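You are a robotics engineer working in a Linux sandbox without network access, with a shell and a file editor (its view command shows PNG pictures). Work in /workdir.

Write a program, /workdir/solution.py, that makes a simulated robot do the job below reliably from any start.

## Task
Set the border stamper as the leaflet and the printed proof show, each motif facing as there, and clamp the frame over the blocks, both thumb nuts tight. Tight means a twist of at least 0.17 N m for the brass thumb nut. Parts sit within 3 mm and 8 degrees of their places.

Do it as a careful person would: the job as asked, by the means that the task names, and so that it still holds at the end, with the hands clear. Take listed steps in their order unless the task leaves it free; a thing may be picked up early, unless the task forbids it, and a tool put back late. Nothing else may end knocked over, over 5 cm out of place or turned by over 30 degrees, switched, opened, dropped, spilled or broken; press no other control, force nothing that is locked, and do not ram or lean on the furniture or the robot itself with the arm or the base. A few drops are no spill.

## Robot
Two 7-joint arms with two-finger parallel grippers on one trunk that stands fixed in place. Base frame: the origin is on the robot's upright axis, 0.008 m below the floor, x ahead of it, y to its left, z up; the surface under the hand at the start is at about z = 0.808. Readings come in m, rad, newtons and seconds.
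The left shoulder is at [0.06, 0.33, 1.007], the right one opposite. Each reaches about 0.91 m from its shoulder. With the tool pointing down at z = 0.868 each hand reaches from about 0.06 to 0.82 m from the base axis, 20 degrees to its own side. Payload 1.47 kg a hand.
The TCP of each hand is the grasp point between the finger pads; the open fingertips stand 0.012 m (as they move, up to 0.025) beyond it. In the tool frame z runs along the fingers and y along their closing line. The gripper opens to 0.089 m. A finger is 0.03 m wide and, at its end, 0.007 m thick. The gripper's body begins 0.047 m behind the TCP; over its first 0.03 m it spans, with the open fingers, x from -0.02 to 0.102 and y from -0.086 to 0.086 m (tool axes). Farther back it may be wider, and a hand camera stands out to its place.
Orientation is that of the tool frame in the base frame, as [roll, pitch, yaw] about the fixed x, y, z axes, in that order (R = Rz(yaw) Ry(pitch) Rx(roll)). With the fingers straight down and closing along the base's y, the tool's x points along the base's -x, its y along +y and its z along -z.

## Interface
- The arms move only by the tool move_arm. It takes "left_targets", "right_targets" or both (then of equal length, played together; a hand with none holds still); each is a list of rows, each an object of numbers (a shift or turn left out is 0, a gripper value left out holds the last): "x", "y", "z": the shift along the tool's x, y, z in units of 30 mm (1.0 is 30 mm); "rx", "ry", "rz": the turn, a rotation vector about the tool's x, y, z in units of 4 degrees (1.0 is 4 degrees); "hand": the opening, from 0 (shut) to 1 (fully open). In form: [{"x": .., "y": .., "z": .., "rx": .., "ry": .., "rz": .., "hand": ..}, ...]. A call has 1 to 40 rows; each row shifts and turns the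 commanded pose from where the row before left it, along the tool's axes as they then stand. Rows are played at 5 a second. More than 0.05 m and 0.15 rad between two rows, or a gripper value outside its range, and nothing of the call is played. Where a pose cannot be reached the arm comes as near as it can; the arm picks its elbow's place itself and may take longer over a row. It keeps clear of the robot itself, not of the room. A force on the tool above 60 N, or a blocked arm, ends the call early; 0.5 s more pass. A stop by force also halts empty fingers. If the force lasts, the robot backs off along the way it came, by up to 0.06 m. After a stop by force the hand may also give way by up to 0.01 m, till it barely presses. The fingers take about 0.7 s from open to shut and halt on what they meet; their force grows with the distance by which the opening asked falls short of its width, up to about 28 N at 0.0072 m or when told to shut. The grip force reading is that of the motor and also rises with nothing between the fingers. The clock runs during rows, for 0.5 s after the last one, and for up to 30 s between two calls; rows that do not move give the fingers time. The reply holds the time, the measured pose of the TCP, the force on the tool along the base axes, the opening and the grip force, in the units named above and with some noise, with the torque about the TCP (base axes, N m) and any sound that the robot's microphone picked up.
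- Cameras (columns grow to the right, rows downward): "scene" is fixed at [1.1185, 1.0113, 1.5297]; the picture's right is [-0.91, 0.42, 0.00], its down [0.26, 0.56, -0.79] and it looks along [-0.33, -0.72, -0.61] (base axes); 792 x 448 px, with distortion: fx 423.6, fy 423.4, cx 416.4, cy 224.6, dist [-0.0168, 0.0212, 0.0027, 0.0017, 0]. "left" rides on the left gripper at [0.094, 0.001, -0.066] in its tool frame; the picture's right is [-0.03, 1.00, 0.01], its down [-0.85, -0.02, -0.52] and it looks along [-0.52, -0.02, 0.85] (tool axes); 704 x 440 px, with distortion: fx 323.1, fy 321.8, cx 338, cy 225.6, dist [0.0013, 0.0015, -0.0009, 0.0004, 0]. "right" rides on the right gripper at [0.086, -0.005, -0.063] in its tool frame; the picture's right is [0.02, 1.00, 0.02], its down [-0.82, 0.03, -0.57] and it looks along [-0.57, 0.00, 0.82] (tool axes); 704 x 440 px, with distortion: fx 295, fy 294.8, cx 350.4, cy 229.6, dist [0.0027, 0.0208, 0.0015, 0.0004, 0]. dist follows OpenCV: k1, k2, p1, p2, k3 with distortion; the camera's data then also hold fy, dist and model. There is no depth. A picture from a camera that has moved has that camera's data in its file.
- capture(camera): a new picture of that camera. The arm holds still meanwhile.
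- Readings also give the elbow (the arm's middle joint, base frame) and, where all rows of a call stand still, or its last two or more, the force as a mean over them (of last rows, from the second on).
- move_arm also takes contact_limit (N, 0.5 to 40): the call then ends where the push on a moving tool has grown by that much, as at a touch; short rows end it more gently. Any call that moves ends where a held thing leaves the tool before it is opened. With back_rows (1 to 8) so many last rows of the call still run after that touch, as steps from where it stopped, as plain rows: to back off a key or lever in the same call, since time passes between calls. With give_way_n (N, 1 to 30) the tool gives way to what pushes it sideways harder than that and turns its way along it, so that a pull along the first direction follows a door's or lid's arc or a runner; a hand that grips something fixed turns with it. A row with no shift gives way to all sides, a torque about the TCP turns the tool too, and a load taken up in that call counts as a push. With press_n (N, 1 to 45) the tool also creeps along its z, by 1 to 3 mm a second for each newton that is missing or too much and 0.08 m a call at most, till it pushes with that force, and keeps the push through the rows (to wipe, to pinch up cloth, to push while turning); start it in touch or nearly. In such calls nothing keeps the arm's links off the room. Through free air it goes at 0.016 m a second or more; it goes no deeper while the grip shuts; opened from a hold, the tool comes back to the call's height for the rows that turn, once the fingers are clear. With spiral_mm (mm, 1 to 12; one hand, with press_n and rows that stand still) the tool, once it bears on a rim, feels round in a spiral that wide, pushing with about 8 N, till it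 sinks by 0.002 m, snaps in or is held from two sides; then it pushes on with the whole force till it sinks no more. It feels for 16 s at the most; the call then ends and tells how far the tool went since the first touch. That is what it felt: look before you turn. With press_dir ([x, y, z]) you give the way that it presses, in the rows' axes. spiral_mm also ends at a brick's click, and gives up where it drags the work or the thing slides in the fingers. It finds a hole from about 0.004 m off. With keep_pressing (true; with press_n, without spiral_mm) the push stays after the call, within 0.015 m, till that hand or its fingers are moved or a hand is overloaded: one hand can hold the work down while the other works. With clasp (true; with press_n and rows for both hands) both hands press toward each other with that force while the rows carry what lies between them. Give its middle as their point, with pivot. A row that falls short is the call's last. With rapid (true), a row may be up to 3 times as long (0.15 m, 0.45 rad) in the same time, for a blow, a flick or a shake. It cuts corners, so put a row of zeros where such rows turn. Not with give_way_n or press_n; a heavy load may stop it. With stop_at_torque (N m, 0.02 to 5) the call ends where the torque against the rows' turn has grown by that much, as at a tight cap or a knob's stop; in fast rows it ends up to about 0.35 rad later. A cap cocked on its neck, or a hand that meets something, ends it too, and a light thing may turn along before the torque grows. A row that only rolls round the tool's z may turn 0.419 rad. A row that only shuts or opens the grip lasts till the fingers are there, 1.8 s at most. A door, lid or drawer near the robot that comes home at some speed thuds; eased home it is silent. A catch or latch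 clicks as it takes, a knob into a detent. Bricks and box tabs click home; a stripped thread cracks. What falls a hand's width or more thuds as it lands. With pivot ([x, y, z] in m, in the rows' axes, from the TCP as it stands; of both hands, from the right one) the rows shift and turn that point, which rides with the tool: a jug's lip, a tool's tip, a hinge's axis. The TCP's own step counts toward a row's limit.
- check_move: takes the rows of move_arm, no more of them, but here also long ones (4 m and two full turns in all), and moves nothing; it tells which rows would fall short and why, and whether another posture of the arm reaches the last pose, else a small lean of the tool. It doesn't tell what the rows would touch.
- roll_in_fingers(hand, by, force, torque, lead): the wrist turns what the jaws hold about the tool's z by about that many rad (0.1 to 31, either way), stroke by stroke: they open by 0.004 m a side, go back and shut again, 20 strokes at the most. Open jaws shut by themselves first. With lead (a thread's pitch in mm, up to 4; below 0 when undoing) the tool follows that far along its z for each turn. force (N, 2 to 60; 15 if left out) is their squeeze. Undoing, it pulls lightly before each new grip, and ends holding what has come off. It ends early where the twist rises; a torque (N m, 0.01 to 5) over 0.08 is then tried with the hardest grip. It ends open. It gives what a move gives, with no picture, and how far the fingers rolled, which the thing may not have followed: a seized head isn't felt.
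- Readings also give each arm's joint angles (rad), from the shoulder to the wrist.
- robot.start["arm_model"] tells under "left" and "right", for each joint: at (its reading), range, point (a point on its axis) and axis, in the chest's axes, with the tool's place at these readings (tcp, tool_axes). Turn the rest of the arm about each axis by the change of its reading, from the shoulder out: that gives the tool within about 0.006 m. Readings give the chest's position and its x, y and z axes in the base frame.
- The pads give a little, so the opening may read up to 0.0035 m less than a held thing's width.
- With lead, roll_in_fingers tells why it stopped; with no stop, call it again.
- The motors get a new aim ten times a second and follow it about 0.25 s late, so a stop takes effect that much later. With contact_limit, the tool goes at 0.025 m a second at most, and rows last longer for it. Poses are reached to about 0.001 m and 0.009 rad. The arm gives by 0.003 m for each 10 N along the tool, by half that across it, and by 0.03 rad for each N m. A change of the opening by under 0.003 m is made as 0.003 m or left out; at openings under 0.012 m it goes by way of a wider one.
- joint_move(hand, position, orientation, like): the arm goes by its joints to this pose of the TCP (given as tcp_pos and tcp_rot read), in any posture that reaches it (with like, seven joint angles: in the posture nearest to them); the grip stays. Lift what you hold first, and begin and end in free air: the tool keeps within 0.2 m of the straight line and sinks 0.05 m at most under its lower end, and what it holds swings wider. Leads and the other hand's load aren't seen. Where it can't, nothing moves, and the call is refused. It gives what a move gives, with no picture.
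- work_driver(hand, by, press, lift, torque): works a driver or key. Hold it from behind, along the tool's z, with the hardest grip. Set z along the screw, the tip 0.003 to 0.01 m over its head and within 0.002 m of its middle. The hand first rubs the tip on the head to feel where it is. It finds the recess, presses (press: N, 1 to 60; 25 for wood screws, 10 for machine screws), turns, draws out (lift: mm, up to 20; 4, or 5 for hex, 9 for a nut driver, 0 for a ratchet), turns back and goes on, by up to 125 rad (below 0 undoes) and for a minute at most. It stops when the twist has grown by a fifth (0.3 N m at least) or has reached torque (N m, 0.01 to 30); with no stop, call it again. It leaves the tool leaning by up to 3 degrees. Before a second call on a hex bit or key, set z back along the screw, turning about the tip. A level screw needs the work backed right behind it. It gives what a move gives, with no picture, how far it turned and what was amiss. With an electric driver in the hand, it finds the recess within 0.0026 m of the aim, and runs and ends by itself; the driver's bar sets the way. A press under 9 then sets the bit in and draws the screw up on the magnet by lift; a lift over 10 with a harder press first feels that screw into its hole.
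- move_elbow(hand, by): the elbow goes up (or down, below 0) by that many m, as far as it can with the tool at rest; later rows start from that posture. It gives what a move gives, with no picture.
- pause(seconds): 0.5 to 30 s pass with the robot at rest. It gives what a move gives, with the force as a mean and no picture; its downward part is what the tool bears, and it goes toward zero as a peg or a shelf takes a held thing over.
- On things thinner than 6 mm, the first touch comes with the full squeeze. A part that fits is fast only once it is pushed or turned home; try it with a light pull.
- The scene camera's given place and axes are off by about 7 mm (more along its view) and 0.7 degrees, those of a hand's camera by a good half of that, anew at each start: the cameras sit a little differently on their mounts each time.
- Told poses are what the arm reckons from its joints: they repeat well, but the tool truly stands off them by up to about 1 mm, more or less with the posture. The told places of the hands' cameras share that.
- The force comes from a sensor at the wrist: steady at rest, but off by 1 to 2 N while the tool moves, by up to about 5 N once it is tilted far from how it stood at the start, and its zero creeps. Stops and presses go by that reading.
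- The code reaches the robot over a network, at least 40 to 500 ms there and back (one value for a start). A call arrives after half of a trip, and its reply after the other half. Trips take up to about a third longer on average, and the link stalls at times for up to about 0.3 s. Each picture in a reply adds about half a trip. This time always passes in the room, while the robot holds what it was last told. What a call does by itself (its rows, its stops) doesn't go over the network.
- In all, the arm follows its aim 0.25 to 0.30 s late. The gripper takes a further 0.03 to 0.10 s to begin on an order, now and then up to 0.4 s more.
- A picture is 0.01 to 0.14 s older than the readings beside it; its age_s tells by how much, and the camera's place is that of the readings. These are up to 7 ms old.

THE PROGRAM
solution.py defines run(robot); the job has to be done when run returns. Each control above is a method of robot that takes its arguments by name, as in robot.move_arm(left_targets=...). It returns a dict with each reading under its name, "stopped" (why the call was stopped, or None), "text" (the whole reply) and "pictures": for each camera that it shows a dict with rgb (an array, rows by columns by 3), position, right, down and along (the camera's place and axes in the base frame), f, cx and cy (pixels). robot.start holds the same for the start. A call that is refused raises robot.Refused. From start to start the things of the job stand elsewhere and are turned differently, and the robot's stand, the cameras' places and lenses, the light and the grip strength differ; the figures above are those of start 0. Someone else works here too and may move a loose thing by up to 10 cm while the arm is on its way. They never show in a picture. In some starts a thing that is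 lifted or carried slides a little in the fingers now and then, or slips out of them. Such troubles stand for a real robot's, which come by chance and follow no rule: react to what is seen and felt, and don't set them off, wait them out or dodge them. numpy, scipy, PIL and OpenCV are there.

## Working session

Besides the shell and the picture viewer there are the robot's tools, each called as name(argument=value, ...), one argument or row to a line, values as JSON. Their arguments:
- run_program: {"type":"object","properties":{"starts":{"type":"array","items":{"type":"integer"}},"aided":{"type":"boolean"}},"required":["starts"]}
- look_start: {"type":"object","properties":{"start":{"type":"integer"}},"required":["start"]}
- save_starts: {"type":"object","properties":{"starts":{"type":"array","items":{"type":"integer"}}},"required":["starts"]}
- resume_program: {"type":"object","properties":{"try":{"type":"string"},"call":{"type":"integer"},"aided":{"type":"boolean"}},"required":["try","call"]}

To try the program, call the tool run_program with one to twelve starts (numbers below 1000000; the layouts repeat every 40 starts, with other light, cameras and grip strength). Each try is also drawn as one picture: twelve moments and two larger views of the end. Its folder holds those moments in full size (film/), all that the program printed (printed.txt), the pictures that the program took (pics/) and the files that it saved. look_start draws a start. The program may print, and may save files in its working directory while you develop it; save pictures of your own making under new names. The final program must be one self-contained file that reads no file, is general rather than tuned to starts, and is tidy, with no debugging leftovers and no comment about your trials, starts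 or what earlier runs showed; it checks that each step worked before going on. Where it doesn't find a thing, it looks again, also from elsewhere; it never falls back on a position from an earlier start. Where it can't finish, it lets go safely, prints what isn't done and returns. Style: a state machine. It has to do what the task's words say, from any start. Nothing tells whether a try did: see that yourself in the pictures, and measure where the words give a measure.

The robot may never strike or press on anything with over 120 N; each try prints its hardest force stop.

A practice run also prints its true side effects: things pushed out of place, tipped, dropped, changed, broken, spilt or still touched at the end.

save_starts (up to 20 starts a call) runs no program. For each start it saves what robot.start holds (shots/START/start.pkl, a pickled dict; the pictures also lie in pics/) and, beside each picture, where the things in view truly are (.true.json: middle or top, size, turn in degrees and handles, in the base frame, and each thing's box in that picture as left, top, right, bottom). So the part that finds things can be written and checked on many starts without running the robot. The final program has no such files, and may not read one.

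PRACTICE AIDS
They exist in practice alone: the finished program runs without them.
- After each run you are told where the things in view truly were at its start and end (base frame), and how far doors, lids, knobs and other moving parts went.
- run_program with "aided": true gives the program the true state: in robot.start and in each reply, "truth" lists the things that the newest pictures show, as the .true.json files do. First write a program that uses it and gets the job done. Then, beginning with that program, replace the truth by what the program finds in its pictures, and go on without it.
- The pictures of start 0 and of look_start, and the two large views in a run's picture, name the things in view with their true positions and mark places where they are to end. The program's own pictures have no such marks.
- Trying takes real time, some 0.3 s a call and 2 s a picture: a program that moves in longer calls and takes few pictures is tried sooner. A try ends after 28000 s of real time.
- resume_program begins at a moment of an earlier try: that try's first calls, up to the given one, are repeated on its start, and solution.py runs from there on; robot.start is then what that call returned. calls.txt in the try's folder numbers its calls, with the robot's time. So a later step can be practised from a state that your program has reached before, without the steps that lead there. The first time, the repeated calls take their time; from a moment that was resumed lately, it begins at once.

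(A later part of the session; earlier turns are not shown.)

run_program(
  starts=[16,6,10,13,14,17,19,20],
  aided=true,
)

```text
start 16: the program ran to its end; ended at 1407 s after 427 calls; force stops 0; side effects: none; picture: runs/043_start16/film.png
truly, at the start (base frame, m): stamper bed middle [0.438, 0.206, 0.815], turned -90.0 degrees; green leaf block middle [0.437, -0.017, 0.814], turned -115.0 degrees; blue flower block middle [0.257, -0.259, 0.809], turned -91.0 degrees; green leaf block middle [0.333, -0.068, 0.818], turned 128.0 degrees; yellow diamond block middle [0.365, -0.173, 0.818], turned 136.0 degrees; red heart block middle [0.407, -0.343, 0.809], turned 164.0 degrees; yellow diamond block middle [0.265, -0.16, 0.809], turned 36.0 degrees; green leaf block middle [0.495, -0.26, 0.809], turned 53.0 degrees; blue flower block middle [0.493, -0.125, 0.809], turned 13.0 degrees; green leaf block middle [0.432, -0.156, 0.818], turned 98.0 degrees; clamp frame middle [0.374, 0.161, 0.818], turned 66.0 degrees; brass thumb nut middle [0.305, -0.314, 0.805], turned 30.0 degrees; brass thumb nut middle [0.287, -0.06, 0.814], turned -107.0 degrees; block board middle [0.373, -0.143, 0.802], turned -88.0 degrees; proof board middle [0.335, 0.176, 0.806], turned -90.0 degrees; filling cup middle [0.538, -0.377, 0.845], turned 56.0 degrees
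truly, at the end (base frame, m): stamper bed middle [0.437, 0.209, 0.815], turned -90.0 degrees; green leaf block middle [0.437, 0.089, 0.819], turned -90.0 degrees; blue flower block middle [0.436, 0.299, 0.819], turned 90.0 degrees; green leaf block middle [0.436, 0.329, 0.819], turned 90.0 degrees; yellow diamond block middle [0.437, 0.179, 0.819], turned -90.0 degrees; red heart block middle [0.437, 0.209, 0.819], turned -90.0 degrees; yellow diamond block middle [0.437, 0.239, 0.819], turned 90.0 degrees; green leaf block middle [0.436, 0.269, 0.819], turned -89.0 degrees; blue flower block middle [0.438, 0.119, 0.819], turned 0.0 degrees; green leaf block middle [0.437, 0.149, 0.819], turned 90.0 degrees; clamp frame middle [0.437, 0.209, 0.818], turned 90.0 degrees; brass thumb nut middle [0.438, 0.051, 0.829], turned 173.0 degrees; brass thumb nut middle [0.436, 0.367, 0.829], turned 37.0 degrees; leaflet middle [0.352, 0.604, 0.93], turned -87.0 degrees
truly, parts that move: spray button slides from 0 (shut) to 5 (open) mm: -0 at the start, -0 to -0 on the way, -0 at the end; steam dial turns from 0 (shut) to 120 (open) degrees: 0 at the start, 0 to 0 on the way, 0 at the end; trigger turns from 0 (shut) to 17 (open) degrees: -0 at the start, -0 to -0 on the way, -0 at the end; filler flap turns from 0 (shut) to 125 (open) degrees: 0 at the start, 0 to 0 on the way, 0 at the end; grey power button slides from 0 (shut) to 2 (open) mm: -0 at the start, -0 to -0 on the way, -0 at the end; heat dial turns from 0 (shut) to 270 (open) degrees: 0 at the start, 0 to 0 on the way, 0 at the end
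[427] The stamper is set and clamped.

start 6: the program ran to its end; ended at 1690 s after 658 calls; force stops 0; side effects: none; picture: runs/043_start6/film.png
truly, at the start (base frame, m): stamper bed middle [0.761, 0.04, 0.809], turned -137.0 degrees; green leaf block middle [0.404, -0.171, 0.812], turned 177.0 degrees; blue flower block middle [0.461, -0.357, 0.803], turned -107.0 degrees; green leaf block middle [0.331, -0.253, 0.803], turned 67.0 degrees; yellow diamond block middle [0.623, -0.152, 0.803], turned 30.0 degrees; red heart block middle [0.462, -0.039, 0.812], turned 117.0 degrees; yellow diamond block middle [0.559, -0.228, 0.803], turned 110.0 degrees; green leaf block middle [0.478, -0.174, 0.812], turned -65.0 degrees; blue flower block middle [0.458, -0.226, 0.812], turned -173.0 degrees; green leaf block middle [0.582, -0.067, 0.807], turned -56.0 degrees; clamp frame middle [0.703, 0.122, 0.812], turned -130.0 degrees; brass thumb nut middle [0.381, -0.085, 0.799], turned 90.0 degrees; brass thumb nut middle [0.368, -0.31, 0.799], turned -49.0 degrees; block board middle [0.479, -0.159, 0.796], turned -124.0 degrees; filling cup middle [0.447, -0.453, 0.839], turned 25.0 degrees; proof board middle [0.684, 0.138, 0.8], turned -130.0 degrees
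truly, at the end (base frame, m): stamper bed middle [0.758, 0.046, 0.809], turned -136.0 degrees; green leaf block middle [0.801, 0.087, 0.813], turned -136.0 degrees; blue flower block middle [0.823, 0.108, 0.813], turned -136.0 degrees; green leaf block middle [0.845, 0.128, 0.813], turned 44.0 degrees; yellow diamond block middle [0.737, 0.025, 0.813], turned 44.0 degrees; red heart block middle [0.758, 0.046, 0.813], turned -137.0 degrees; yellow diamond block middle [0.779, 0.066, 0.813], turned -136.0 degrees; green leaf block middle [0.716, 0.004, 0.813], turned 44.0 degrees; blue flower block middle [0.694, -0.017, 0.813], turned 134.0 degrees; green leaf block middle [0.672, -0.037, 0.813], turned -136.0 degrees; clamp frame middle [0.758, 0.045, 0.812], turned 44.0 degrees; brass thumb nut middle [0.872, 0.155, 0.823], turned -158.0 degrees; brass thumb nut middle [0.644, -0.064, 0.823], turned 45.0 degrees; trigger middle [0.564, -0.533, 0.941], turned to -0.0 degrees (shut 0.0, open 17.0); filling cup middle [0.447, -0.453, 0.839], turned 25.0 degrees; water sprayer middle [0.562, -0.553, 0.889], turned -94.0 degrees
truly, parts that move: trigger turns from 0 (shut) to 17 (open) degrees: -0 at the start, -0 to -0 on the way, -0 at the end; filler flap turns from 0 (shut) to 125 (open) degrees: 0 at the start, 0 to 0 on the way, 0 at the end; spray button slides from 0 (shut) to 5 (open) mm: -0 at the start, -0 to -0 on the way, -0 at the end; steam dial turns from 0 (shut) to 120 (open) degrees: 0 at the start, 0 to 0 on the way, 0 at the end
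[145] CLEAR_LANE: the leaf is not where it was
[175] CLEAR_LANE: stopped in row 4 (left hand): the held thing left the tool; the commanded pose is now the measured
[658] The stamper is set and clamped.

start 10: the program ran to its end; ended at 1736 s after 566 calls; force stops 0; side effects: none; picture: runs/043_start10/film.png
truly, at the start (base frame, m): stamper bed middle [0.811, 0.102, 0.81], turned -141.0 degrees; green leaf block middle [0.566, -0.011, 0.812], turned -90.0 degrees; blue flower block middle [0.657, -0.124, 0.804], turned -159.0 degrees; green leaf block middle [0.57, -0.213, 0.804], turned 70.0 degrees; yellow diamond block middle [0.682, -0.071, 0.804], turned 146.0 degrees; red heart block middle [0.464, -0.266, 0.804], turned -87.0 degrees; yellow diamond block middle [0.49, -0.098, 0.812], turned 25.0 degrees; green leaf block middle [0.537, 0.046, 0.812], turned 78.0 degrees; blue flower block middle [0.545, -0.078, 0.812], turned -167.0 degrees; green leaf block middle [0.361, -0.131, 0.804], turned -77.0 degrees; clamp frame middle [0.717, 0.158, 0.808], turned 171.0 degrees; brass thumb nut middle [0.434, -0.178, 0.8], turned -28.0 degrees; brass thumb nut middle [0.444, -0.071, 0.808], turned 156.0 degrees; filling cup middle [0.491, -0.383, 0.84], turned -4.0 degrees; block board middle [0.52, -0.084, 0.797], turned -137.0 degrees; trigger middle [0.566, -0.475, 0.942], turned to -0.0 degrees (shut 0.0, open 17.0)
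truly, at the end (base frame, m): stamper bed middle [0.815, 0.102, 0.81], turned -140.0 degrees; green leaf block middle [0.907, 0.178, 0.814], turned 40.0 degrees; blue flower block middle [0.884, 0.159, 0.814], turned 130.0 degrees; green leaf block middle [0.769, 0.063, 0.814], turned 40.0 degrees; yellow diamond block middle [0.839, 0.121, 0.814], turned -140.0 degrees; red heart block middle [0.815, 0.101, 0.814], turned -140.0 degrees; yellow diamond block middle [0.793, 0.083, 0.814], turned 40.0 degrees; green leaf block middle [0.861, 0.141, 0.814], turned -140.0 degrees; blue flower block middle [0.746, 0.044, 0.814], turned -140.0 degrees; green leaf block middle [0.723, 0.025, 0.814], turned -141.0 degrees; clamp frame middle [0.815, 0.101, 0.813], turned 40.0 degrees; brass thumb nut middle [0.937, 0.203, 0.824], turned 147.0 degrees; brass thumb nut middle [0.694, 0.001, 0.824], turned -93.0 degrees; trigger middle [0.566, -0.475, 0.942], turned to -0.0 degrees (shut 0.0, open 17.0); filling cup middle [0.491, -0.383, 0.84], turned -4.0 degrees; water sprayer middle [0.575, -0.493, 0.89], turned -64.0 degrees
truly, parts that move: trigger turns from 0 (shut) to 17 (open) degrees: -0 at the start, -0 to -0 on the way, -0 at the end; filler flap turns from 0 (shut) to 125 (open) degrees: 0 at the start, 0 to 0 on the way, 0 at the end; spray button slides from 0 (shut) to 5 (open) mm: -0 at the start, -0 to -0 on the way, -0 at the end; steam dial turns from 0 (shut) to 120 (open) degrees: 0 at the start, 0 to 0 on the way, 0 at the end
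[89] CLEAR_LANE: the heart is not where it was
[299] SET_BLOCK: a leaf is missing
[431] TIGHTEN_NUT: the nut has not come tight
[566] The stamper is set and clamped.

start 13: the program ran to its end; ended at 1519 s after 500 calls; force stops 0; side effects: none; picture: runs/043_start13/film.png
truly, at the start (base frame, m): stamper bed middle [0.801, 0.097, 0.82], turned -131.0 degrees; green leaf block middle [0.597, -0.161, 0.814], turned -83.0 degrees; blue flower block middle [0.324, -0.162, 0.814], turned 86.0 degrees; green leaf block middle [0.623, -0.053, 0.822], turned -137.0 degrees; yellow diamond block middle [0.433, -0.002, 0.814], turned 150.0 degrees; red heart block middle [0.368, -0.053, 0.814], turned -77.0 degrees; yellow diamond block middle [0.43, -0.16, 0.82], turned -103.0 degrees; green leaf block middle [0.569, 0.032, 0.819], turned -155.0 degrees; blue flower block middle [0.574, -0.02, 0.822], turned 15.0 degrees; green leaf block middle [0.526, -0.04, 0.822], turned -17.0 degrees; clamp frame middle [0.684, 0.184, 0.822], turned -131.0 degrees; brass thumb nut middle [0.494, 0.062, 0.81], turned -69.0 degrees; brass thumb nut middle [0.449, -0.271, 0.81], turned 72.0 degrees; block board middle [0.515, -0.08, 0.807], turned -131.0 degrees; wooden clapper middle [0.613, -0.32, 0.823], turned -49.0 degrees; filling cup middle [0.552, -0.417, 0.85], turned 89.0 degrees
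truly, at the end (base frame, m): stamper bed middle [0.806, 0.098, 0.82], turned -132.0 degrees; green leaf block middle [0.766, 0.053, 0.824], turned 48.0 degrees; blue flower block middle [0.866, 0.164, 0.824], turned 138.0 degrees; green leaf block middle [0.726, 0.009, 0.824], turned -132.0 degrees; yellow diamond block middle [0.786, 0.076, 0.824], turned -132.0 degrees; red heart block middle [0.806, 0.098, 0.824], turned -131.0 degrees; yellow diamond block middle [0.826, 0.12, 0.824], turned 49.0 degrees; green leaf block middle [0.846, 0.142, 0.824], turned -132.0 degrees; blue flower block middle [0.745, 0.031, 0.824], turned -42.0 degrees; green leaf block middle [0.886, 0.187, 0.824], turned 48.0 degrees; clamp frame middle [0.805, 0.097, 0.822], turned -132.0 degrees; brass thumb nut middle [0.7, -0.019, 0.834], turned 16.0 degrees; brass thumb nut middle [0.911, 0.215, 0.834], turned 102.0 degrees; trigger middle [0.626, -0.478, 0.952], turned to -0.0 degrees (shut 0.0, open 17.0)
truly, parts that move: trigger turns from 0 (shut) to 17 (open) degrees: -0 at the start, -0 to -0 on the way, -0 at the end; filler flap turns from 0 (shut) to 125 (open) degrees: 0 at the start, 0 to 0 on the way, 0 at the end; spray button slides from 0 (shut) to 5 (open) mm: -0 at the start, -0 to -0 on the way, -0 at the end; steam dial turns from 0 (shut) to 120 (open) degrees: 0 at the start, 0 to 0 on the way, 0 at the end
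[98] CLEAR_LANE: the fingers did not get hold of the nut
[500] The stamper is set and clamped.

start 14: the program ran to its end; ended at 1445 s after 476 calls; force stops 0; side effects: none; picture: runs/043_start14/film.png
truly, at the start (base frame, m): stamper bed middle [0.794, 0.22, 0.822], turned -125.0 degrees; green leaf block middle [0.326, -0.038, 0.816], turned -113.0 degrees; blue flower block middle [0.633, 0.052, 0.825], turned -88.0 degrees; green leaf block middle [0.509, 0.184, 0.816], turned 149.0 degrees; yellow diamond block middle [0.61, 0.013, 0.825], turned -92.0 degrees; red heart block middle [0.392, -0.001, 0.825], turned -125.0 degrees; yellow diamond block middle [0.54, 0.137, 0.825], turned 80.0 degrees; green leaf block middle [0.527, -0.085, 0.825], turned -104.0 degrees; blue flower block middle [0.442, 0.005, 0.825], turned -152.0 degrees; green leaf block middle [0.499, -0.16, 0.816], turned 116.0 degrees; clamp frame middle [0.71, 0.287, 0.824], turned -118.0 degrees; brass thumb nut middle [0.403, -0.108, 0.812], turned -42.0 degrees; brass thumb nut middle [0.435, 0.108, 0.812], turned -176.0 degrees; filling cup middle [0.461, -0.271, 0.852], turned 35.0 degrees; block board middle [0.522, 0.018, 0.809], turned -130.0 degrees; wooden clapper middle [0.639, -0.253, 0.826], turned -39.0 degrees
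truly, at the end (base frame, m): stamper bed middle [0.793, 0.217, 0.822], turned -125.0 degrees; green leaf block middle [0.862, 0.315, 0.826], turned 55.0 degrees; blue flower block middle [0.741, 0.144, 0.826], turned 55.0 degrees; green leaf block middle [0.827, 0.266, 0.826], turned -125.0 degrees; yellow diamond block middle [0.776, 0.193, 0.826], turned -125.0 degrees; red heart block middle [0.793, 0.218, 0.826], turned -125.0 degrees; yellow diamond block middle [0.81, 0.242, 0.826], turned -125.0 degrees; green leaf block middle [0.724, 0.119, 0.826], turned -125.0 degrees; blue flower block middle [0.844, 0.291, 0.826], turned -35.0 degrees; green leaf block middle [0.759, 0.168, 0.826], turned 55.0 degrees; clamp frame middle [0.793, 0.218, 0.824], turned 55.0 degrees; brass thumb nut middle [0.884, 0.346, 0.836], turned -138.0 degrees; brass thumb nut middle [0.702, 0.088, 0.836], turned 0.0 degrees; creased tea-dyed calico middle [0.514, -0.683, 0.855], its own corners [[0.515, -0.501, 0.855], [0.346, -0.703, 0.856], [0.504, -0.848, 0.855], [0.674, -0.648, 0.855]], 100% lying open
truly, parts that move: trigger turns from 0 (shut) to 17 (open) degrees: -0 at the start, -0 to -0 on the way, -0 at the end; spray button slides from 0 (shut) to 5 (open) mm: -0 at the start, -0 to -0 on the way, -0 at the end; filler flap turns from 0 (shut) to 125 (open) degrees: 0 at the start, 0 to 0 on the way, 0 at the end; steam dial turns from 0 (shut) to 120 (open) degrees: 0 at the start, 0 to 0 on the way, 0 at the end
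[75] CLEAR_LANE: the leaf is not where it was
[476] The stamper is set and clamped.

start 17: the program ran to its end; ended at 1489 s after 460 calls; force stops 0; side effects: none; picture: runs/043_start17/film.png
truly, at the start (base frame, m): stamper bed middle [0.793, 0.101, 0.808], turned -140.0 degrees; green leaf block middle [0.453, -0.132, 0.81], turned -166.0 degrees; blue flower block middle [0.307, -0.108, 0.802], turned 40.0 degrees; green leaf block middle [0.559, -0.098, 0.81], turned 159.0 degrees; yellow diamond block middle [0.618, -0.122, 0.802], turned 139.0 degrees; red heart block middle [0.405, -0.233, 0.802], turned -141.0 degrees; yellow diamond block middle [0.448, -0.197, 0.81], turned -57.0 degrees; green leaf block middle [0.392, -0.121, 0.81], turned 0.0 degrees; blue flower block middle [0.484, -0.022, 0.81], turned -89.0 degrees; green leaf block middle [0.482, 0.083, 0.802], turned 3.0 degrees; clamp frame middle [0.711, 0.205, 0.807], turned -171.0 degrees; brass thumb nut middle [0.359, -0.189, 0.798], turned 91.0 degrees; brass thumb nut middle [0.329, -0.048, 0.798], turned -147.0 degrees; block board middle [0.481, -0.084, 0.795], turned -138.0 degrees; filling cup middle [0.465, -0.398, 0.838], turned -17.0 degrees; wooden clapper middle [0.575, -0.362, 0.811], turned -45.0 degrees
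truly, at the end (base frame, m): stamper bed middle [0.791, 0.105, 0.808], turned -140.0 degrees; green leaf block middle [0.745, 0.066, 0.812], turned 40.0 degrees; blue flower block middle [0.722, 0.047, 0.812], turned 130.0 degrees; green leaf block middle [0.699, 0.029, 0.812], turned -140.0 degrees; yellow diamond block middle [0.813, 0.124, 0.812], turned -140.0 degrees; red heart block middle [0.79, 0.105, 0.812], turned -140.0 degrees; yellow diamond block middle [0.768, 0.085, 0.812], turned -140.0 degrees; green leaf block middle [0.836, 0.143, 0.812], turned -140.0 degrees; blue flower block middle [0.859, 0.162, 0.812], turned -50.0 degrees; green leaf block middle [0.883, 0.181, 0.812], turned 40.0 degrees; clamp frame middle [0.791, 0.103, 0.811], turned -140.0 degrees; brass thumb nut middle [0.669, 0.004, 0.822], turned 53.0 degrees; brass thumb nut middle [0.912, 0.206, 0.822], turned -173.0 degrees; trigger middle [0.564, -0.478, 0.94], turned to -0.0 degrees (shut 0.0, open 17.0); filling cup middle [0.465, -0.398, 0.838], turned -17.0 degrees; creased tea-dyed calico middle [0.402, -0.775, 0.842], its own corners [[0.424, -0.594, 0.842], [0.233, -0.776, 0.842], [0.374, -0.937, 0.842], [0.565, -0.758, 0.841]], 100% lying open
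truly, parts that move: trigger turns from 0 (shut) to 17 (open) degrees: -0 at the start, -0 to -0 on the way, -0 at the end; filler flap turns from 0 (shut) to 125 (open) degrees: 0 at the start, 0 to 0 on the way, 0 at the end; spray button slides from 0 (shut) to 5 (open) mm: -0 at the start, -0 to -0 on the way, -0 at the end
[460] The stamper is set and clamped.

start 19: the program ran to its end; ended at 1621 s after 497 calls; force stops 0; side effects: none; picture: runs/043_start19/film.png
truly, at the start (base frame, m): stamper bed middle [0.601, 0.244, 0.813], turned -91.0 degrees; green leaf block middle [0.6, -0.241, 0.808], turned 58.0 degrees; blue flower block middle [0.472, -0.122, 0.816], turned 18.0 degrees; green leaf block middle [0.394, -0.068, 0.808], turned -122.0 degrees; yellow diamond block middle [0.456, -0.061, 0.816], turned 73.0 degrees; red heart block middle [0.403, -0.128, 0.812], turned 20.0 degrees; yellow diamond block middle [0.46, 0.003, 0.816], turned 114.0 degrees; green leaf block middle [0.471, -0.243, 0.808], turned 146.0 degrees; blue flower block middle [0.601, -0.179, 0.816], turned -49.0 degrees; green leaf block middle [0.634, -0.061, 0.808], turned -100.0 degrees; clamp frame middle [0.49, 0.245, 0.812], turned -33.0 degrees; brass thumb nut middle [0.559, -0.064, 0.812], turned -26.0 degrees; brass thumb nut middle [0.412, -0.241, 0.803], turned 35.0 degrees; block board middle [0.514, -0.096, 0.8], turned -92.0 degrees; proof board middle [0.474, 0.236, 0.804], turned -92.0 degrees; filling cup middle [0.696, -0.329, 0.843], turned 73.0 degrees
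truly, at the end (base frame, m): stamper bed middle [0.599, 0.249, 0.813], turned -90.0 degrees; green leaf block middle [0.599, 0.369, 0.818], turned 90.0 degrees; blue flower block middle [0.599, 0.159, 0.818], turned 90.0 degrees; green leaf block middle [0.598, 0.309, 0.818], turned -90.0 degrees; yellow diamond block middle [0.598, 0.279, 0.818], turned 90.0 degrees; red heart block middle [0.599, 0.249, 0.818], turned -90.0 degrees; yellow diamond block middle [0.599, 0.219, 0.818], turned -89.0 degrees; green leaf block middle [0.599, 0.189, 0.818], turned 90.0 degrees; blue flower block middle [0.599, 0.339, 0.818], turned 90.0 degrees; green leaf block middle [0.599, 0.129, 0.818], turned -90.0 degrees; clamp frame middle [0.6, 0.249, 0.816], turned 90.0 degrees; brass thumb nut middle [0.599, 0.407, 0.827], turned 3.0 degrees; brass thumb nut middle [0.599, 0.091, 0.827], turned 80.0 degrees; leaflet middle [0.541, 0.664, 0.929], turned -92.0 degrees
truly, parts that move: spray button slides from 0 (shut) to 5 (open) mm: -0 at the start, -0 to -0 on the way, -0 at the end; steam dial turns from 0 (shut) to 120 (open) degrees: 0 at the start, 0 to 0 on the way, 0 at the end; filler flap turns from 0 (shut) to 125 (open) degrees: 0 at the start, 0 to 0 on the way, 0 at the end
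[371] PUT_NUT: a nut is missing
[497] The stamper is set and clamped.

start 20: the program ran to its end; ended at 1496 s after 505 calls; force stops 0; side effects: none; picture: runs/043_start20/film.png
truly, at the start (base frame, m): stamper bed middle [0.817, 0.109, 0.827], turned -133.0 degrees; green leaf block middle [0.53, -0.268, 0.821], turned 72.0 degrees; blue flower block middle [0.473, -0.062, 0.828], turned 171.0 degrees; green leaf block middle [0.412, -0.139, 0.825], turned -73.0 degrees; yellow diamond block middle [0.43, -0.236, 0.821], turned -78.0 degrees; red heart block middle [0.44, -0.022, 0.821], turned -177.0 degrees; yellow diamond block middle [0.603, -0.012, 0.828], turned 39.0 degrees; green leaf block middle [0.488, 0.037, 0.821], turned 144.0 degrees; blue flower block middle [0.635, -0.091, 0.828], turned 101.0 degrees; green leaf block middle [0.566, -0.048, 0.828], turned 56.0 degrees; clamp frame middle [0.749, 0.152, 0.826], turned -37.0 degrees; brass thumb nut middle [0.406, -0.058, 0.817], turned 40.0 degrees; brass thumb nut middle [0.532, -0.128, 0.824], turned -41.0 degrees; block board middle [0.543, -0.094, 0.813], turned -133.0 degrees; filling cup middle [0.503, -0.393, 0.857], turned 89.0 degrees; trigger middle [0.624, -0.476, 0.959], turned to -0.0 degrees (shut 0.0, open 17.0)
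truly, at the end (base frame, m): stamper bed middle [0.822, 0.11, 0.827], turned -133.0 degrees; green leaf block middle [0.863, 0.154, 0.831], turned -133.0 degrees; blue flower block middle [0.884, 0.176, 0.831], turned 47.0 degrees; green leaf block middle [0.781, 0.067, 0.831], turned 47.0 degrees; yellow diamond block middle [0.843, 0.132, 0.831], turned -133.0 degrees; red heart block middle [0.823, 0.11, 0.831], turned -133.0 degrees; yellow diamond block middle [0.802, 0.089, 0.831], turned 47.0 degrees; green leaf block middle [0.905, 0.198, 0.831], turned 46.0 degrees; blue flower block middle [0.76, 0.045, 0.831], turned 137.0 degrees; green leaf block middle [0.74, 0.023, 0.831], turned -133.0 degrees; clamp frame middle [0.823, 0.11, 0.829], turned 46.0 degrees; brass thumb nut middle [0.931, 0.225, 0.841], turned 114.0 degrees; brass thumb nut middle [0.713, -0.005, 0.841], turned -139.0 degrees; filling cup middle [0.503, -0.393, 0.857], turned 89.0 degrees; trigger middle [0.624, -0.476, 0.959], turned to -0.0 degrees (shut 0.0, open 17.0)
truly, parts that move: trigger turns from 0 (shut) to 17 (open) degrees: -0 at the start, -0 to -0 on the way, -0 at the end; filler flap turns from 0 (shut) to 125 (open) degrees: 0 at the start, 0 to 0 on the way, 0 at the end
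[505] The stamper is set and clamped.
```

```bash
cd /workdir; cp -r src src_bak4; timeout 100 python dev/verdict.py 043; grep -aH "NOTE\|CRASH\|EMPTYF" runs/043*/log.txt | cut -c1-220 | head -40; wc -l src/*
```

```text
043_start10 OK worst 1.4 bed moved 4 1.0 puts 4 failedfits 0 slips 0 short 0 [566 p106 1735s] end cpu 318
043_start13 OK worst 1.4 bed moved 5 -1.0 puts 3 failedfits 0 slips 0 short 0 [500 p90 1519s] end cpu 244
043_start14 OK worst 1.1 bed moved 3 0.0 puts 2 failedfits 0 slips 0 short 0 [476 p89 1445s] end cpu 226
043_start16 OK worst 1.1 bed moved 3 0.0 puts 1 failedfits 0 slips 0 short 0 [427 p81 1407s] end cpu 187
043_start17 OK worst 2.2 bed moved 4 0.0 puts 3 failedfits 0 slips 0 short 0 [460 p77 1489s] end cpu 199
043_start19 OK worst 1.4 bed moved 5 1.0 puts 2 failedfits 1 slips 0 short 0 [497 p95 1621s] end cpu 313
043_start20 OK worst 1.5 bed moved 5 0.0 puts 5 failedfits 0 slips 0 short 0 [505 p88 1496s] end cpu 178
043_start6 OK worst 1.6 bed moved 7 1.0 puts 8 failedfits 1 slips 1 short 1 [658 p121 1690s] end cpu 254
   178 src/10_base.py
   186 src/20_shapes.py
   174 src/30_view.py
   251 src/40_find.py
   270 src/50_hand.py
   133 src/60_bench.py
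   316 src/70_plan.py
   421 src/80_work.py
   261 src/90_job.py
  2190 total
```

```bash
cd /workdir; cat src/80_work.py
```

```text
# ---------------------------------------------------------------- skills

WIDE, MEDIUM, CLOSE = 0.85 * MM, 0.75 * MM, 0.55 * MM    # what a pixel spans in a view of a region, the bed, a part
FRAME_SEAT = POCKET_FLOOR + FLANGE_TOP
NUT_PERCH, NUT_SEAT = STUD_TOP - 5 * MM, FRAME_SEAT + FRAME_TOP
NUT_PITCH, NUT_TORQUE = 1 * MM, 0.25
NUT_RUN = 2 * np.pi * (NUT_PERCH - NUT_SEAT) / NUT_PITCH
HAUL_PACE = 1.7 * MM    # any faster, and the jerks of its rubber feet work the bed out of the fingers
ENDS_UNSEEN = np.array([0, 1, 1, 1, 1, 1])    # from near, nothing tells where the frame is along its length
BED_PLAY = leeway(2, 1, 0.4, 0.5) * (1, 1, 1, 0, 1, 1)    # it may lie pitched, with its feet on a board
PECKS = [np.array([np.cos(2.4 * k), 0.55 * np.sin(2.4 * k)]) * k ** 0.6 * 0.6 * MM for k in range(28)]


class Worker:
    """Looks, takes, carries, fits, hauls and screws, with one hand at a time."""

    def __init__(self, hands, bench):
        self.hands, self.hand, self.bench = hands, hands[0], bench
        self.planner = Planner(bench, hands)

    def travel(self, hand, goal, opening=None):
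        if hand is not self.hand:
            self.travel(self.hand, self.hand.rest)
            self.hand = hand
        if hand.twisted and not hand.load:
            hand.follow(hand.path(self.planner.route(hand, hand.ready), 0.04))
            hand.untwist()
        stops = self.planner.route(hand, goal, opening)
        if hand.load and hand.load.kind == "frame":
            hand.move(*stops, pace=0.005, contact_limit=6)
        else:
            hand.move(*stops, pace=0.025 if hand.load else 0.04, opening=opening)

    def rise(self):
        self.hand.move(*self.planner.ascent(self.hand), pace=0.015)

    def look_round(self, target, fineness=WIDE, count=3):
        """Views of a point from different sides; if none can be had, one from where the hand is."""
        views = []
        for _ in range(count):
            outlook = self.planner.outlook(target, fineness, self.hand, views)
            if outlook:
                with contextlib.suppress(Shortfall):
                    self.travel(*outlook, OPEN)
                views.append(self.hand.look())
        return views or [self.hand.look()]

    def note_parts(self, views, centre, size):
        """Replaces what is known of the loose parts in a square by what the views show."""
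        bench = self.bench
        square = flat_pose((*centre[:2], bench.home[2, 3]), yaw_of(bench.home))
        found = find_parts(views, square, size, bench.level, bench.stamper_boxes() + bench.frame_boxes())
        found = [replace(part, pose=bench.unsunk(part)) for part in found if not bench.near_cup(part.middle, 40 * MM)]
        bench.loose = found + [
            part for part in bench.loose
            if not (abs(apply(inv(square), part.middle)).max() < size / 2 and views_of(part.middle, views))
            and all(np.linalg.norm(part.middle - other.middle) > 18 * MM for other in found)]

    def scan(self, centre, fineness):
        self.note_parts(self.look_round(centre, fineness), centre, 0.3 if fineness == WIDE else 0.08)

    def measure_bed(self, views, spread):
        """Corrects the bed's pose by views of it and of all that is mounted on it; tells whether they show it."""
        bench, hand = self.bench, self.hand
        hiders = bench.lying_boxes() + (placed(hand.load.boxes, hand.pose) if hand.load else [])
        bed = locate(bench.stamper, bench.bed.pose, views, spread, hiders)
        if bed.fit > FAINT_FIT:
            bench.bed = bed
        return bed is bench.bed

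    def find_again(self, shape, near):
        """The stamper or the frame, wherever it has come to lie round a point."""
        for x, y in ((0, 0), (0.12, -0.05), (-0.12, -0.05)):
            centre = flat_pose((*near[:2], self.bench.home[2, 3]), yaw_of(self.bench.home)) @ shift(x, y)
            views = self.look_round(place_of(centre))
            for top in (24 * MM, 8 * MM, 45 * MM)[:3 * bool(views)]:
                thing = find_long(shape, views, lifted(centre, top), 0.6, 0.55, leeway(4, 5, 2, 1))
                if thing.fit > LEAST_FIT:
                    return thing
        raise Setback(f"the {shape.kind} is not in sight")

    def refind_bed(self):
        """Measures the bed anew, and searches for it unless it lies flat near where it was."""
        bench = self.bench
        views = self.look_round(bench.bed.middle)
        bench.bed.pose = self.planner.resting_bed(bench.bed.pose)
        self.measure_bed(views, leeway(6, 0, 0, 2))
        pocket_apart = [self.planner.resting_bed(bench.bed.pose @ shift(x)) for x in POCKETS[2:-2]]
        bed = best(fitted(bench.stamper, pose, views, BED_PLAY, bench.lying_boxes()) for pose in pocket_apart)
        bench.bed = bed if bed.fit > GOOD_FIT else best([bed, self.find_again(bench.stamper, bed.middle)])

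    def measure_stowed_frame(self):
        """Finds just where the frame lies on its rests; once it is in the hand, its ends are out of sight."""
        frame = self.bench.frame
        resting = at_height(levelled(frame.pose), self.bench.home[2, 3] + REST_TOP)
        self.bench.frame = locate(frame.shape, resting, self.look_round(frame.middle), leeway(3, 0, 0, 1))
        if self.bench.frame.fit < LEAST_FIT:
            raise Setback("the frame is not on its rests")

    def inspect(self, keys):
        """Checks from several sides that mounted parts sit in their places; those that do not count as loose again."""
        bench = self.bench
        middle = np.mean([bench.on_bed(key).middle for key in keys], 0)
        views = self.look_round(middle, CLOSE if keys[0] in STUDS else MEDIUM)
        self.measure_bed(views, BED_PLAY)
        amiss = []
        for key in keys:
            seat, part = bench.on_bed(key).pose, bench.mounted.pop(key)
            hiders = bench.stamper_boxes()
            seen = locate(part.shape, seat, views, leeway(1, 3, 1, 0.3) if key == "frame" else leeway(1.5, 2, 3, 3), hiders)
            settled = fitted(part.shape, at_height(seat, seen.pose[2, 3]) if key in STUDS else seat, views, leeway(1, 0, 0, 2), hiders)
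            if sits(seen, seat) or settled.fit > max(seen.fit - 0.02, LEAST_FIT):
                bench.mounted[key] = Thing(part.kind, inv(bench.bed.pose) @ settled.pose)
            else:
                amiss.append(part.kind)
                bench.remember(seen)
        if amiss:
            raise Setback(f"not in place: {', '.join(amiss)}")

    def confirm(self, thing, view):
        """Corrects a thing's pose by a last look from above, as it may have been moved."""
        hiders = self.bench.hiders(thing.middle, thing)
        if thing.kind == "frame":
            seen = locate(thing.shape, thing.pose, [view], leeway(1.5, 0, 0, 0.5) * ENDS_UNSEEN, hiders)
        else:
            alike = ("diamond", "nut") if thing.kind in ("diamond", "nut") else (thing.kind,)
            spread = leeway(4, 0, 0, 8) if self.bench.stands(thing) else leeway(2, 2, 3, 3)
            seen = best(locate(SHAPES[kind], thing.pose, [view], spread, hiders) for kind in alike)
        if seen.fit < LEAST_FIT or seen.kind != thing.kind:
            raise Setback(f"the {thing.kind} is not where it was")
        if thing.kind == "nut":
            seen.pose = seen.pose @ turn(Z * turn_of(inv(seen.pose) @ thing.pose)[2])
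        thing.pose, thing.fit = self.bench.unsunk(seen), seen.fit

    def carry(self, thing, plan):
        """Picks a thing up and mounts it or puts it down, as the plan says, which is asked again after the last look."""
        transfer = plan()
        for looked in (False, True):
            if not transfer:
                raise Setback(f"there is no way to take the {thing.kind}")
            hand, opening = transfer.hand, transfer.grasp.width + SPARE
            above = lifted(thing.pose @ transfer.grasp.pose, HOVER)
            if not looked or hand is not self.hand or gap(hand.pose, above)[1] > 0.2:
                self.travel(hand, above, opening)
            if not looked:
                self.confirm(thing, hand.look())
                transfer = plan()
        self.close_on(thing, transfer.grasp)
        self.bench.forget(thing)
        self.rise()
        if transfer.place.key is None:
            self.put_down(transfer.place.pose)
        else:
            self.mount(transfer.place.key, inv(self.bench.bed.pose) @ transfer.place.pose)

    def carry_one(self, things, plan, shunned=()):
        """Carries that one of the things for which the plan is best; failing that, sets one upright or makes room."""
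        def effort(thing):
            transfer = way(thing)
            return transfer.cost + 3 * (thing.fit < GOOD_FIT) if transfer else np.inf

        def making_way(part):
            return self.planner.aside(part, self.hand, [*shunned, *elbow_room])

        def planned_or_upright(thing):
            return plan(thing) or thing in bench.loose and not bench.stands(thing) and making_way(thing)

        bench = self.bench
        elbow_room = [Box(box.pose, box.low - 30 * MM, box.high + 30 * MM) for thing in things for box in thing.boxes]
        beside = [part for part in bench.parts_in(elbow_room) if part not in things]
        for choice, way in ((things, planned_or_upright), (beside, making_way)):
            efforts = list(map(effort, choice))
            if np.isfinite(efforts).any():
                thing = self.seen_closely(choice[np.argmin(efforts)])
                self.carry(thing, functools.partial(way, thing))
                return
        raise Setback(f"there is no way to take the {things[0].kind}")

    def seen_closely(self, thing):
        """The thing itself, or what near views show in its place if it is a doubtful or fallen part."""
        if thing.kind == "frame" or thing.fit > GOOD_FIT and self.bench.stands(thing):
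            return thing
        self.scan(thing.middle, CLOSE)
        distances = {part: np.linalg.norm(part.middle - thing.middle) for part in self.bench.loose if part.kind == thing.kind}
        if min(distances.values(), default=np.inf) > 40 * MM:
            raise Setback(f"the {thing.kind} is not where it was")
        return min(distances, key=distances.get)

    def clear(self, parts, shunned, wanted=None):
        """Takes one of the parts out of the shunned boxes, at best into one of the wanted seats."""
        self.carry_one(parts, lambda part: self.planner.aside(part, self.hand, shunned, wanted), shunned)

    def fill(self, key, seat):
        """Mounts a part as the seat shows, unless one must first be moved, off the bed or for a better grasp.

        Tells whether the seat is filled.
        """
        bench = self.bench
        strays = bench.parts_in(bench.over_bed())
        things = [thing for thing in [*bench.loose, bench.frame] if thing and thing.kind == seat.kind]
        if strays:
            self.clear(strays, bench.over_bed())
        elif things:
            goals = self.planner.seats(seat.kind, {key: seat})
            self.carry_one(things, lambda thing: self.planner.transfer(thing, goals, self.hand, stop_tilts=(0,)))
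        else:
            raise Setback(f"a {seat.kind} is missing")
        return key in bench.mounted

    def close_on(self, thing, grasp):
        """Lowers the open fingers round a thing and grips it.

        On a small part the jaws aim only a little under its width, as jaws that snap shut fling a part that slips.
        """
        hand, tool = self.hand, thing.pose @ grasp.pose
        back = unit(Z - tool[2, 1] * tool[:3, 1])
        hand.move(shift(*back * 20 * MM) @ tool, pace=0.015, opening=grasp.width + SPARE)
        hand.settle(shift(*back * 20 * MM) @ tool, 0.7 * MM)
        if hand.feel(tool, force=5, pace=0.004) and gap(hand.pose, tool)[0] > 3.5 * MM:
            raise Setback(f"the fingers met something on their way to the {thing.kind}")
        for bite in (20 * MM,) if thing.kind in ("bed", "frame") else (2.5 * MM, 6 * MM):
            if not hand.squeezes:
                hand.grip(max(grasp.width - bite, 0))
        if not (hand.squeezes and -4 * MM < hand.opening - grasp.width < 2 * MM):
            raise Setback(f"the fingers did not get hold of the {thing.kind}")
        hand.load = Thing(thing.kind, centred(inv(hand.pose) @ thing.pose, grasp.pose))

    def measure_load(self, view):
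        """Finds how the load sits in the fingers, in which it may have slid or swung."""
        hand, shape = self.hand, self.hand.load.shape
        closing, expected = hand.load.pose[1, :3] ** 2, hand.pose @ hand.load.pose
        told = ENDS_UNSEEN if shape.kind == "frame" else 1
        firm = search(shape, expected, [view], told * leeway(1.5))
        firm = fitted(shape, firm, [view], told * leeway(1, 0, 0, 0.3))
        slid = search(shape, expected, [view], told * np.r_[(1 - closing) * 4 * MM, closing * 8 * DEG])
        slid = fitted(shape, slid, [view], told * (leeway(1.5, 1.5, 0.3, 0.3) + np.r_[0, 0, 0, closing * 5 * DEG]))
        seen = slid if slid.fit > firm.fit + 0.06 else firm
        if seen.fit < FAINT_FIT:
            raise Setback(f"the {shape.kind} does not sit in the fingers as it should")
        hand.load.pose = inv(hand.pose) @ seen.pose

    def let_go(self, spare=SPARE):
        hand = self.hand
        hand.load = None
        hand.grip(hand.opening + spare)
        self.rise()

    def free_hand(self, at_once=False):
        """Sets down what the hand may hold, at a free place or at once where it is, and gets clear of it."""
        hand = self.hand
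        hand.call("pause", seconds=1)
        if hand.holds and hand.load.kind != "bed" and not at_once:
            with contextlib.suppress(Setback):
                self.rise()
                self.put_down(self.planner.unloading(hand))
                return
        if hand.holds:
            hand.feel(at_height(hand.pose, self.bench.home[2, 3]), force=10 if hand.load.kind == "bed" else 3)
        self.let_go()

    def put_down(self, pose):
        """Carries the load to a pose, sets it down by touch and lets go."""
        hand, load = self.hand, self.hand.load
        tool = pose @ inv(load.pose)
        self.travel(hand, lifted(tool, HOVER))
        hand.move(lifted(tool, 30 * MM), pace=0.015)
        hand.feel(lifted(tool, -12 * MM))
        hand.check_hold()
        if hand.pose[2, 3] - tool[2, 3] > 12 * MM:
            raise Setback(f"something lies where the {load.kind} was to go")
        thing = Thing(load.kind, hand.pose @ load.pose)
        if thing.kind != "frame" and tilt_of(pose) < 30 * DEG:
            upright = turn(swing(thing.pose[:3, 2], Z)) @ thing.pose
            thing = Thing(load.kind, flat_pose((*thing.middle[:2], self.bench.level(thing.middle)), yaw_of(upright)),
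                          float(tilt_of(pose) < UPRIGHT))
        self.bench.remember(thing)
        self.let_go()

    def mount(self, key, seat):
        """Fits the load into a seat on the bed and lets go; if the bed was dragged along, it is measured anew."""
        hand, kind = self.hand, self.hand.load.kind
        for _ in range(3):
            seated = self.aim(seat)
            if self.press_in(seated) if kind in MOTIFS else self.slip_on(seated, STUD_TOP - seat[2, 3]):
                self.bench.mounted[key] = Thing(kind, seat)
                dragged = np.linalg.norm((place_of(hand.pose) - place_of(seated))[:2]) > 4.5 * MM
                self.let_go()
                if dragged:
                    self.refind_bed()
                return
            hand.move(lifted(hand.pose, 20 * MM), pace=0.005)
        raise Setback(f"the {kind} did not go into its place")

    def aim(self, seat):
        """Holds the load over a seat on the bed and sees both in one picture; gives the tool's pose at the seat.

        The bed's height is left free in the fit, as any error in it would shift the bed along the line of sight.
        """
        hand, bench, height = self.hand, self.bench, self.bench.bed.pose[2, 3]
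        self.travel(hand, bench.bed.pose @ at_height(seat, STUD_TOP + 14 * MM) @ inv(hand.load.pose))
        view = hand.look()
        hand.check_hold()
        self.measure_load(view)
        if not self.measure_bed([view], leeway(2.5, 1.2, 0, 0.7)):
            raise Setback("the bed is not where it was")
        bench.bed.pose = at_height(bench.bed.pose, height)
        return bench.bed.pose @ seat @ inv(hand.load.pose)

    def press_in(self, seated):
        """Lowers a block by touch, and feels for the pocket if it lands on the rim; tells whether it is in."""
        hand = self.hand
        hand.feel(at_height(seated, hand.pose[2, 3]), lifted(seated, 10 * MM))
        hand.feel(lifted(seated, 8 * MM), lifted(seated, -3 * MM), force=2.2, pace=0.0012)
        if MM < hand.pose[2, 3] - seated[2, 3] < 9 * MM:
            hand.feel_round()
        hand.check_hold()
        return hand.pose[2, 3] - seated[2, 3] < 2 * MM

    def slip_on(self, seated, depth):
        """Lowers the load onto the studs by touch, ever farther round the aim; tells whether it sank by that depth.

        The arm strays a little on each way down, and by much the same each time; the next try allows for that.
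        """
        hand, stray = self.hand, np.zeros(6)
        along = unit(seated[:3, 0] * (1, 1, 0))
        for x, y in PECKS:
            aimed = shift(*x * along + y * np.cross(Z, along)) @ seated
            tool = nudged(aimed, -stray, np.zeros(3))[0]
            clear = lifted(tool, depth + 3 * MM)
            hand.feel(at_height(hand.pose, clear[2, 3]), clear, lifted(tool, -3 * MM), force=2.2, pace=0.0012)
            hand.check_hold()
            if hand.pose[2, 3] - seated[2, 3] < depth - 1.8 * MM:
                hand.feel(at_height(hand.pose, seated[2, 3] - 3 * MM), force=6, pace=0.0015)
                if hand.pose[2, 3] - seated[2, 3] < 0.3 * depth + MM:
                    return True
            off = inv(at_height(aimed, hand.pose[2, 3])) @ hand.pose
            stray += 0.6 * np.r_[place_of(off), turn_of(off)]
        return False

    def haul(self, goal):
        """Slides the bed to a pose by its near end, and sees where it has come to lie.

        Where the proof board leaves no room for a finger, that end is first drawn off it by its stud.
        """
        bench = self.bench
        cost, hand, hold = self.planner.hauler(self.planner.haul(bench.bed.pose, goal))
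        if not np.isfinite(cost):
            raise Stuck("no hand can slide the bed")
        self.travel(hand, lifted(bench.bed.pose @ hold.pose, HOVER), hold.width + SPARE)
        if not self.measure_bed([hand.look()], leeway(1.5, 0, 0, 0.3)):
            raise Setback("the bed is not where it was")
        roomy = bench.off_proof(bench.bed.pose)
        if gap(bench.bed.pose, roomy)[0] > 2 * MM:
            by_stud = lifted(hold.pose, BED_TOP) @ shift(z=fingertip(hold.width) - fingertip(STUD))
            self.drag(replace(hold, pose=by_stud, width=STUD), [roomy])
        poses = self.planner.haul(bench.bed.pose, goal)
        self.drag(hold, poses[1:])
        self.refind_bed()
        if not np.less(gap(bench.bed.pose, poses[-1]), (12 * MM, 3 * DEG)).all():
            raise Setback("the bed has not come to lie where it should")

    def drag(self, hold, poses):
        """Grips the bed, takes it through the poses and lets go."""
        hand, bed = self.hand, self.bench.bed
        self.close_on(bed, hold)
        stopped = hand.follow(hand.path(poses @ inv(hand.load.pose), HAUL_PACE), contact_limit=25)
        bed.pose = hand.pose @ hand.load.pose
        hand.check_hold()
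        if stopped:
            raise Setback(f"the bed did not slide: {stopped}")
        self.let_go()

    def grip_nut(self, stud):
        """Grips the nut on a stud from straight above, with the wrist wound back."""
        hold = grasp(NUT, COLLAR_TOP + 1.5 * MM, 0, 0)
        spot = place_of(self.bench.on_bed(stud).pose @ hold.pose)
        hand = max(self.hands, key=lambda one: one.arm.ease(one.arm.plumb(spot)) + 0.3 * (one is self.hand))
        tool = hand.arm.plumb(spot) @ turn(-Z * 1.7)
        self.travel(hand, lifted(tool, 30 * MM), NUT + SPARE)
        self.close_on(Thing("nut", tool @ inv(hold.pose)), hold)
        hand.load = None

    def screw(self, stud):
        """Starts the nut on its thread under a light push, runs it down, and checks that it is tight on the frame.

        The full twist is given in short turns only, since the bed may turn along under it.
        """
        hand, rolled, tight = self.hand, 0.0, False
        self.grip_nut(stud)
        hand.rows([{"rz": 3.0}] * 16, press_n=4, stop_at_torque=NUT_TORQUE / 2)
        for snug in (0.07, 0.08, 0.12):
            if not tight:
                rolled += hand.roll(2 * NUT_RUN - rolled, NUT_PITCH, torque=snug)[0]
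                tight = hand.roll(0.5, NUT_PITCH, force=30, torque=NUT_TORQUE)[1]
        self.let_go(4 * MM)
        self.bench.mounted[stud].pose[2, 3] = NUT_SEAT if tight else NUT_PERCH
        self.refind_bed()
        self.inspect([stud])
        if not tight:
            raise Setback("the nut has not come tight")
        if rolled < 0.7 * NUT_RUN and self.bench.mounted[stud].pose[2, 3] > NUT_SEAT + 2.5 * MM:
            self.grip_nut(stud)
            self.hand.roll(-rolled - np.pi, -NUT_PITCH, force=30)
            raise Setback("the nut has jammed on its thread")


def centred(pose, grasp):
    """The pose in the tool's axes that a thing takes as the jaws square and centre it."""
    point = apply(pose, place_of(grasp))
    return shift(*point * (1, 0, 1)) @ turn(swing((pose @ grasp)[:3, 1], Y)) @ shift(*-point) @ pose


def sits(part, seat):
    """Whether a part, as seen, is in a seat; a nut may be at any height on its stud."""
    x, y, z = apply(inv(seat), part.middle) - part.shape.middle
    if part.kind == "nut":
        return part.fit > FAINT_FIT and np.hypot(x, y) < 4 * MM and tilt_of(part.pose) < 15 * DEG
    turned = min(gap(part.pose, pose)[1] for pose in like_poses(part.kind, seat))
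    return part.fit > FAINT_FIT and max(abs(x), abs(y), z) < 2.6 * MM and turned < 7 * DEG
```

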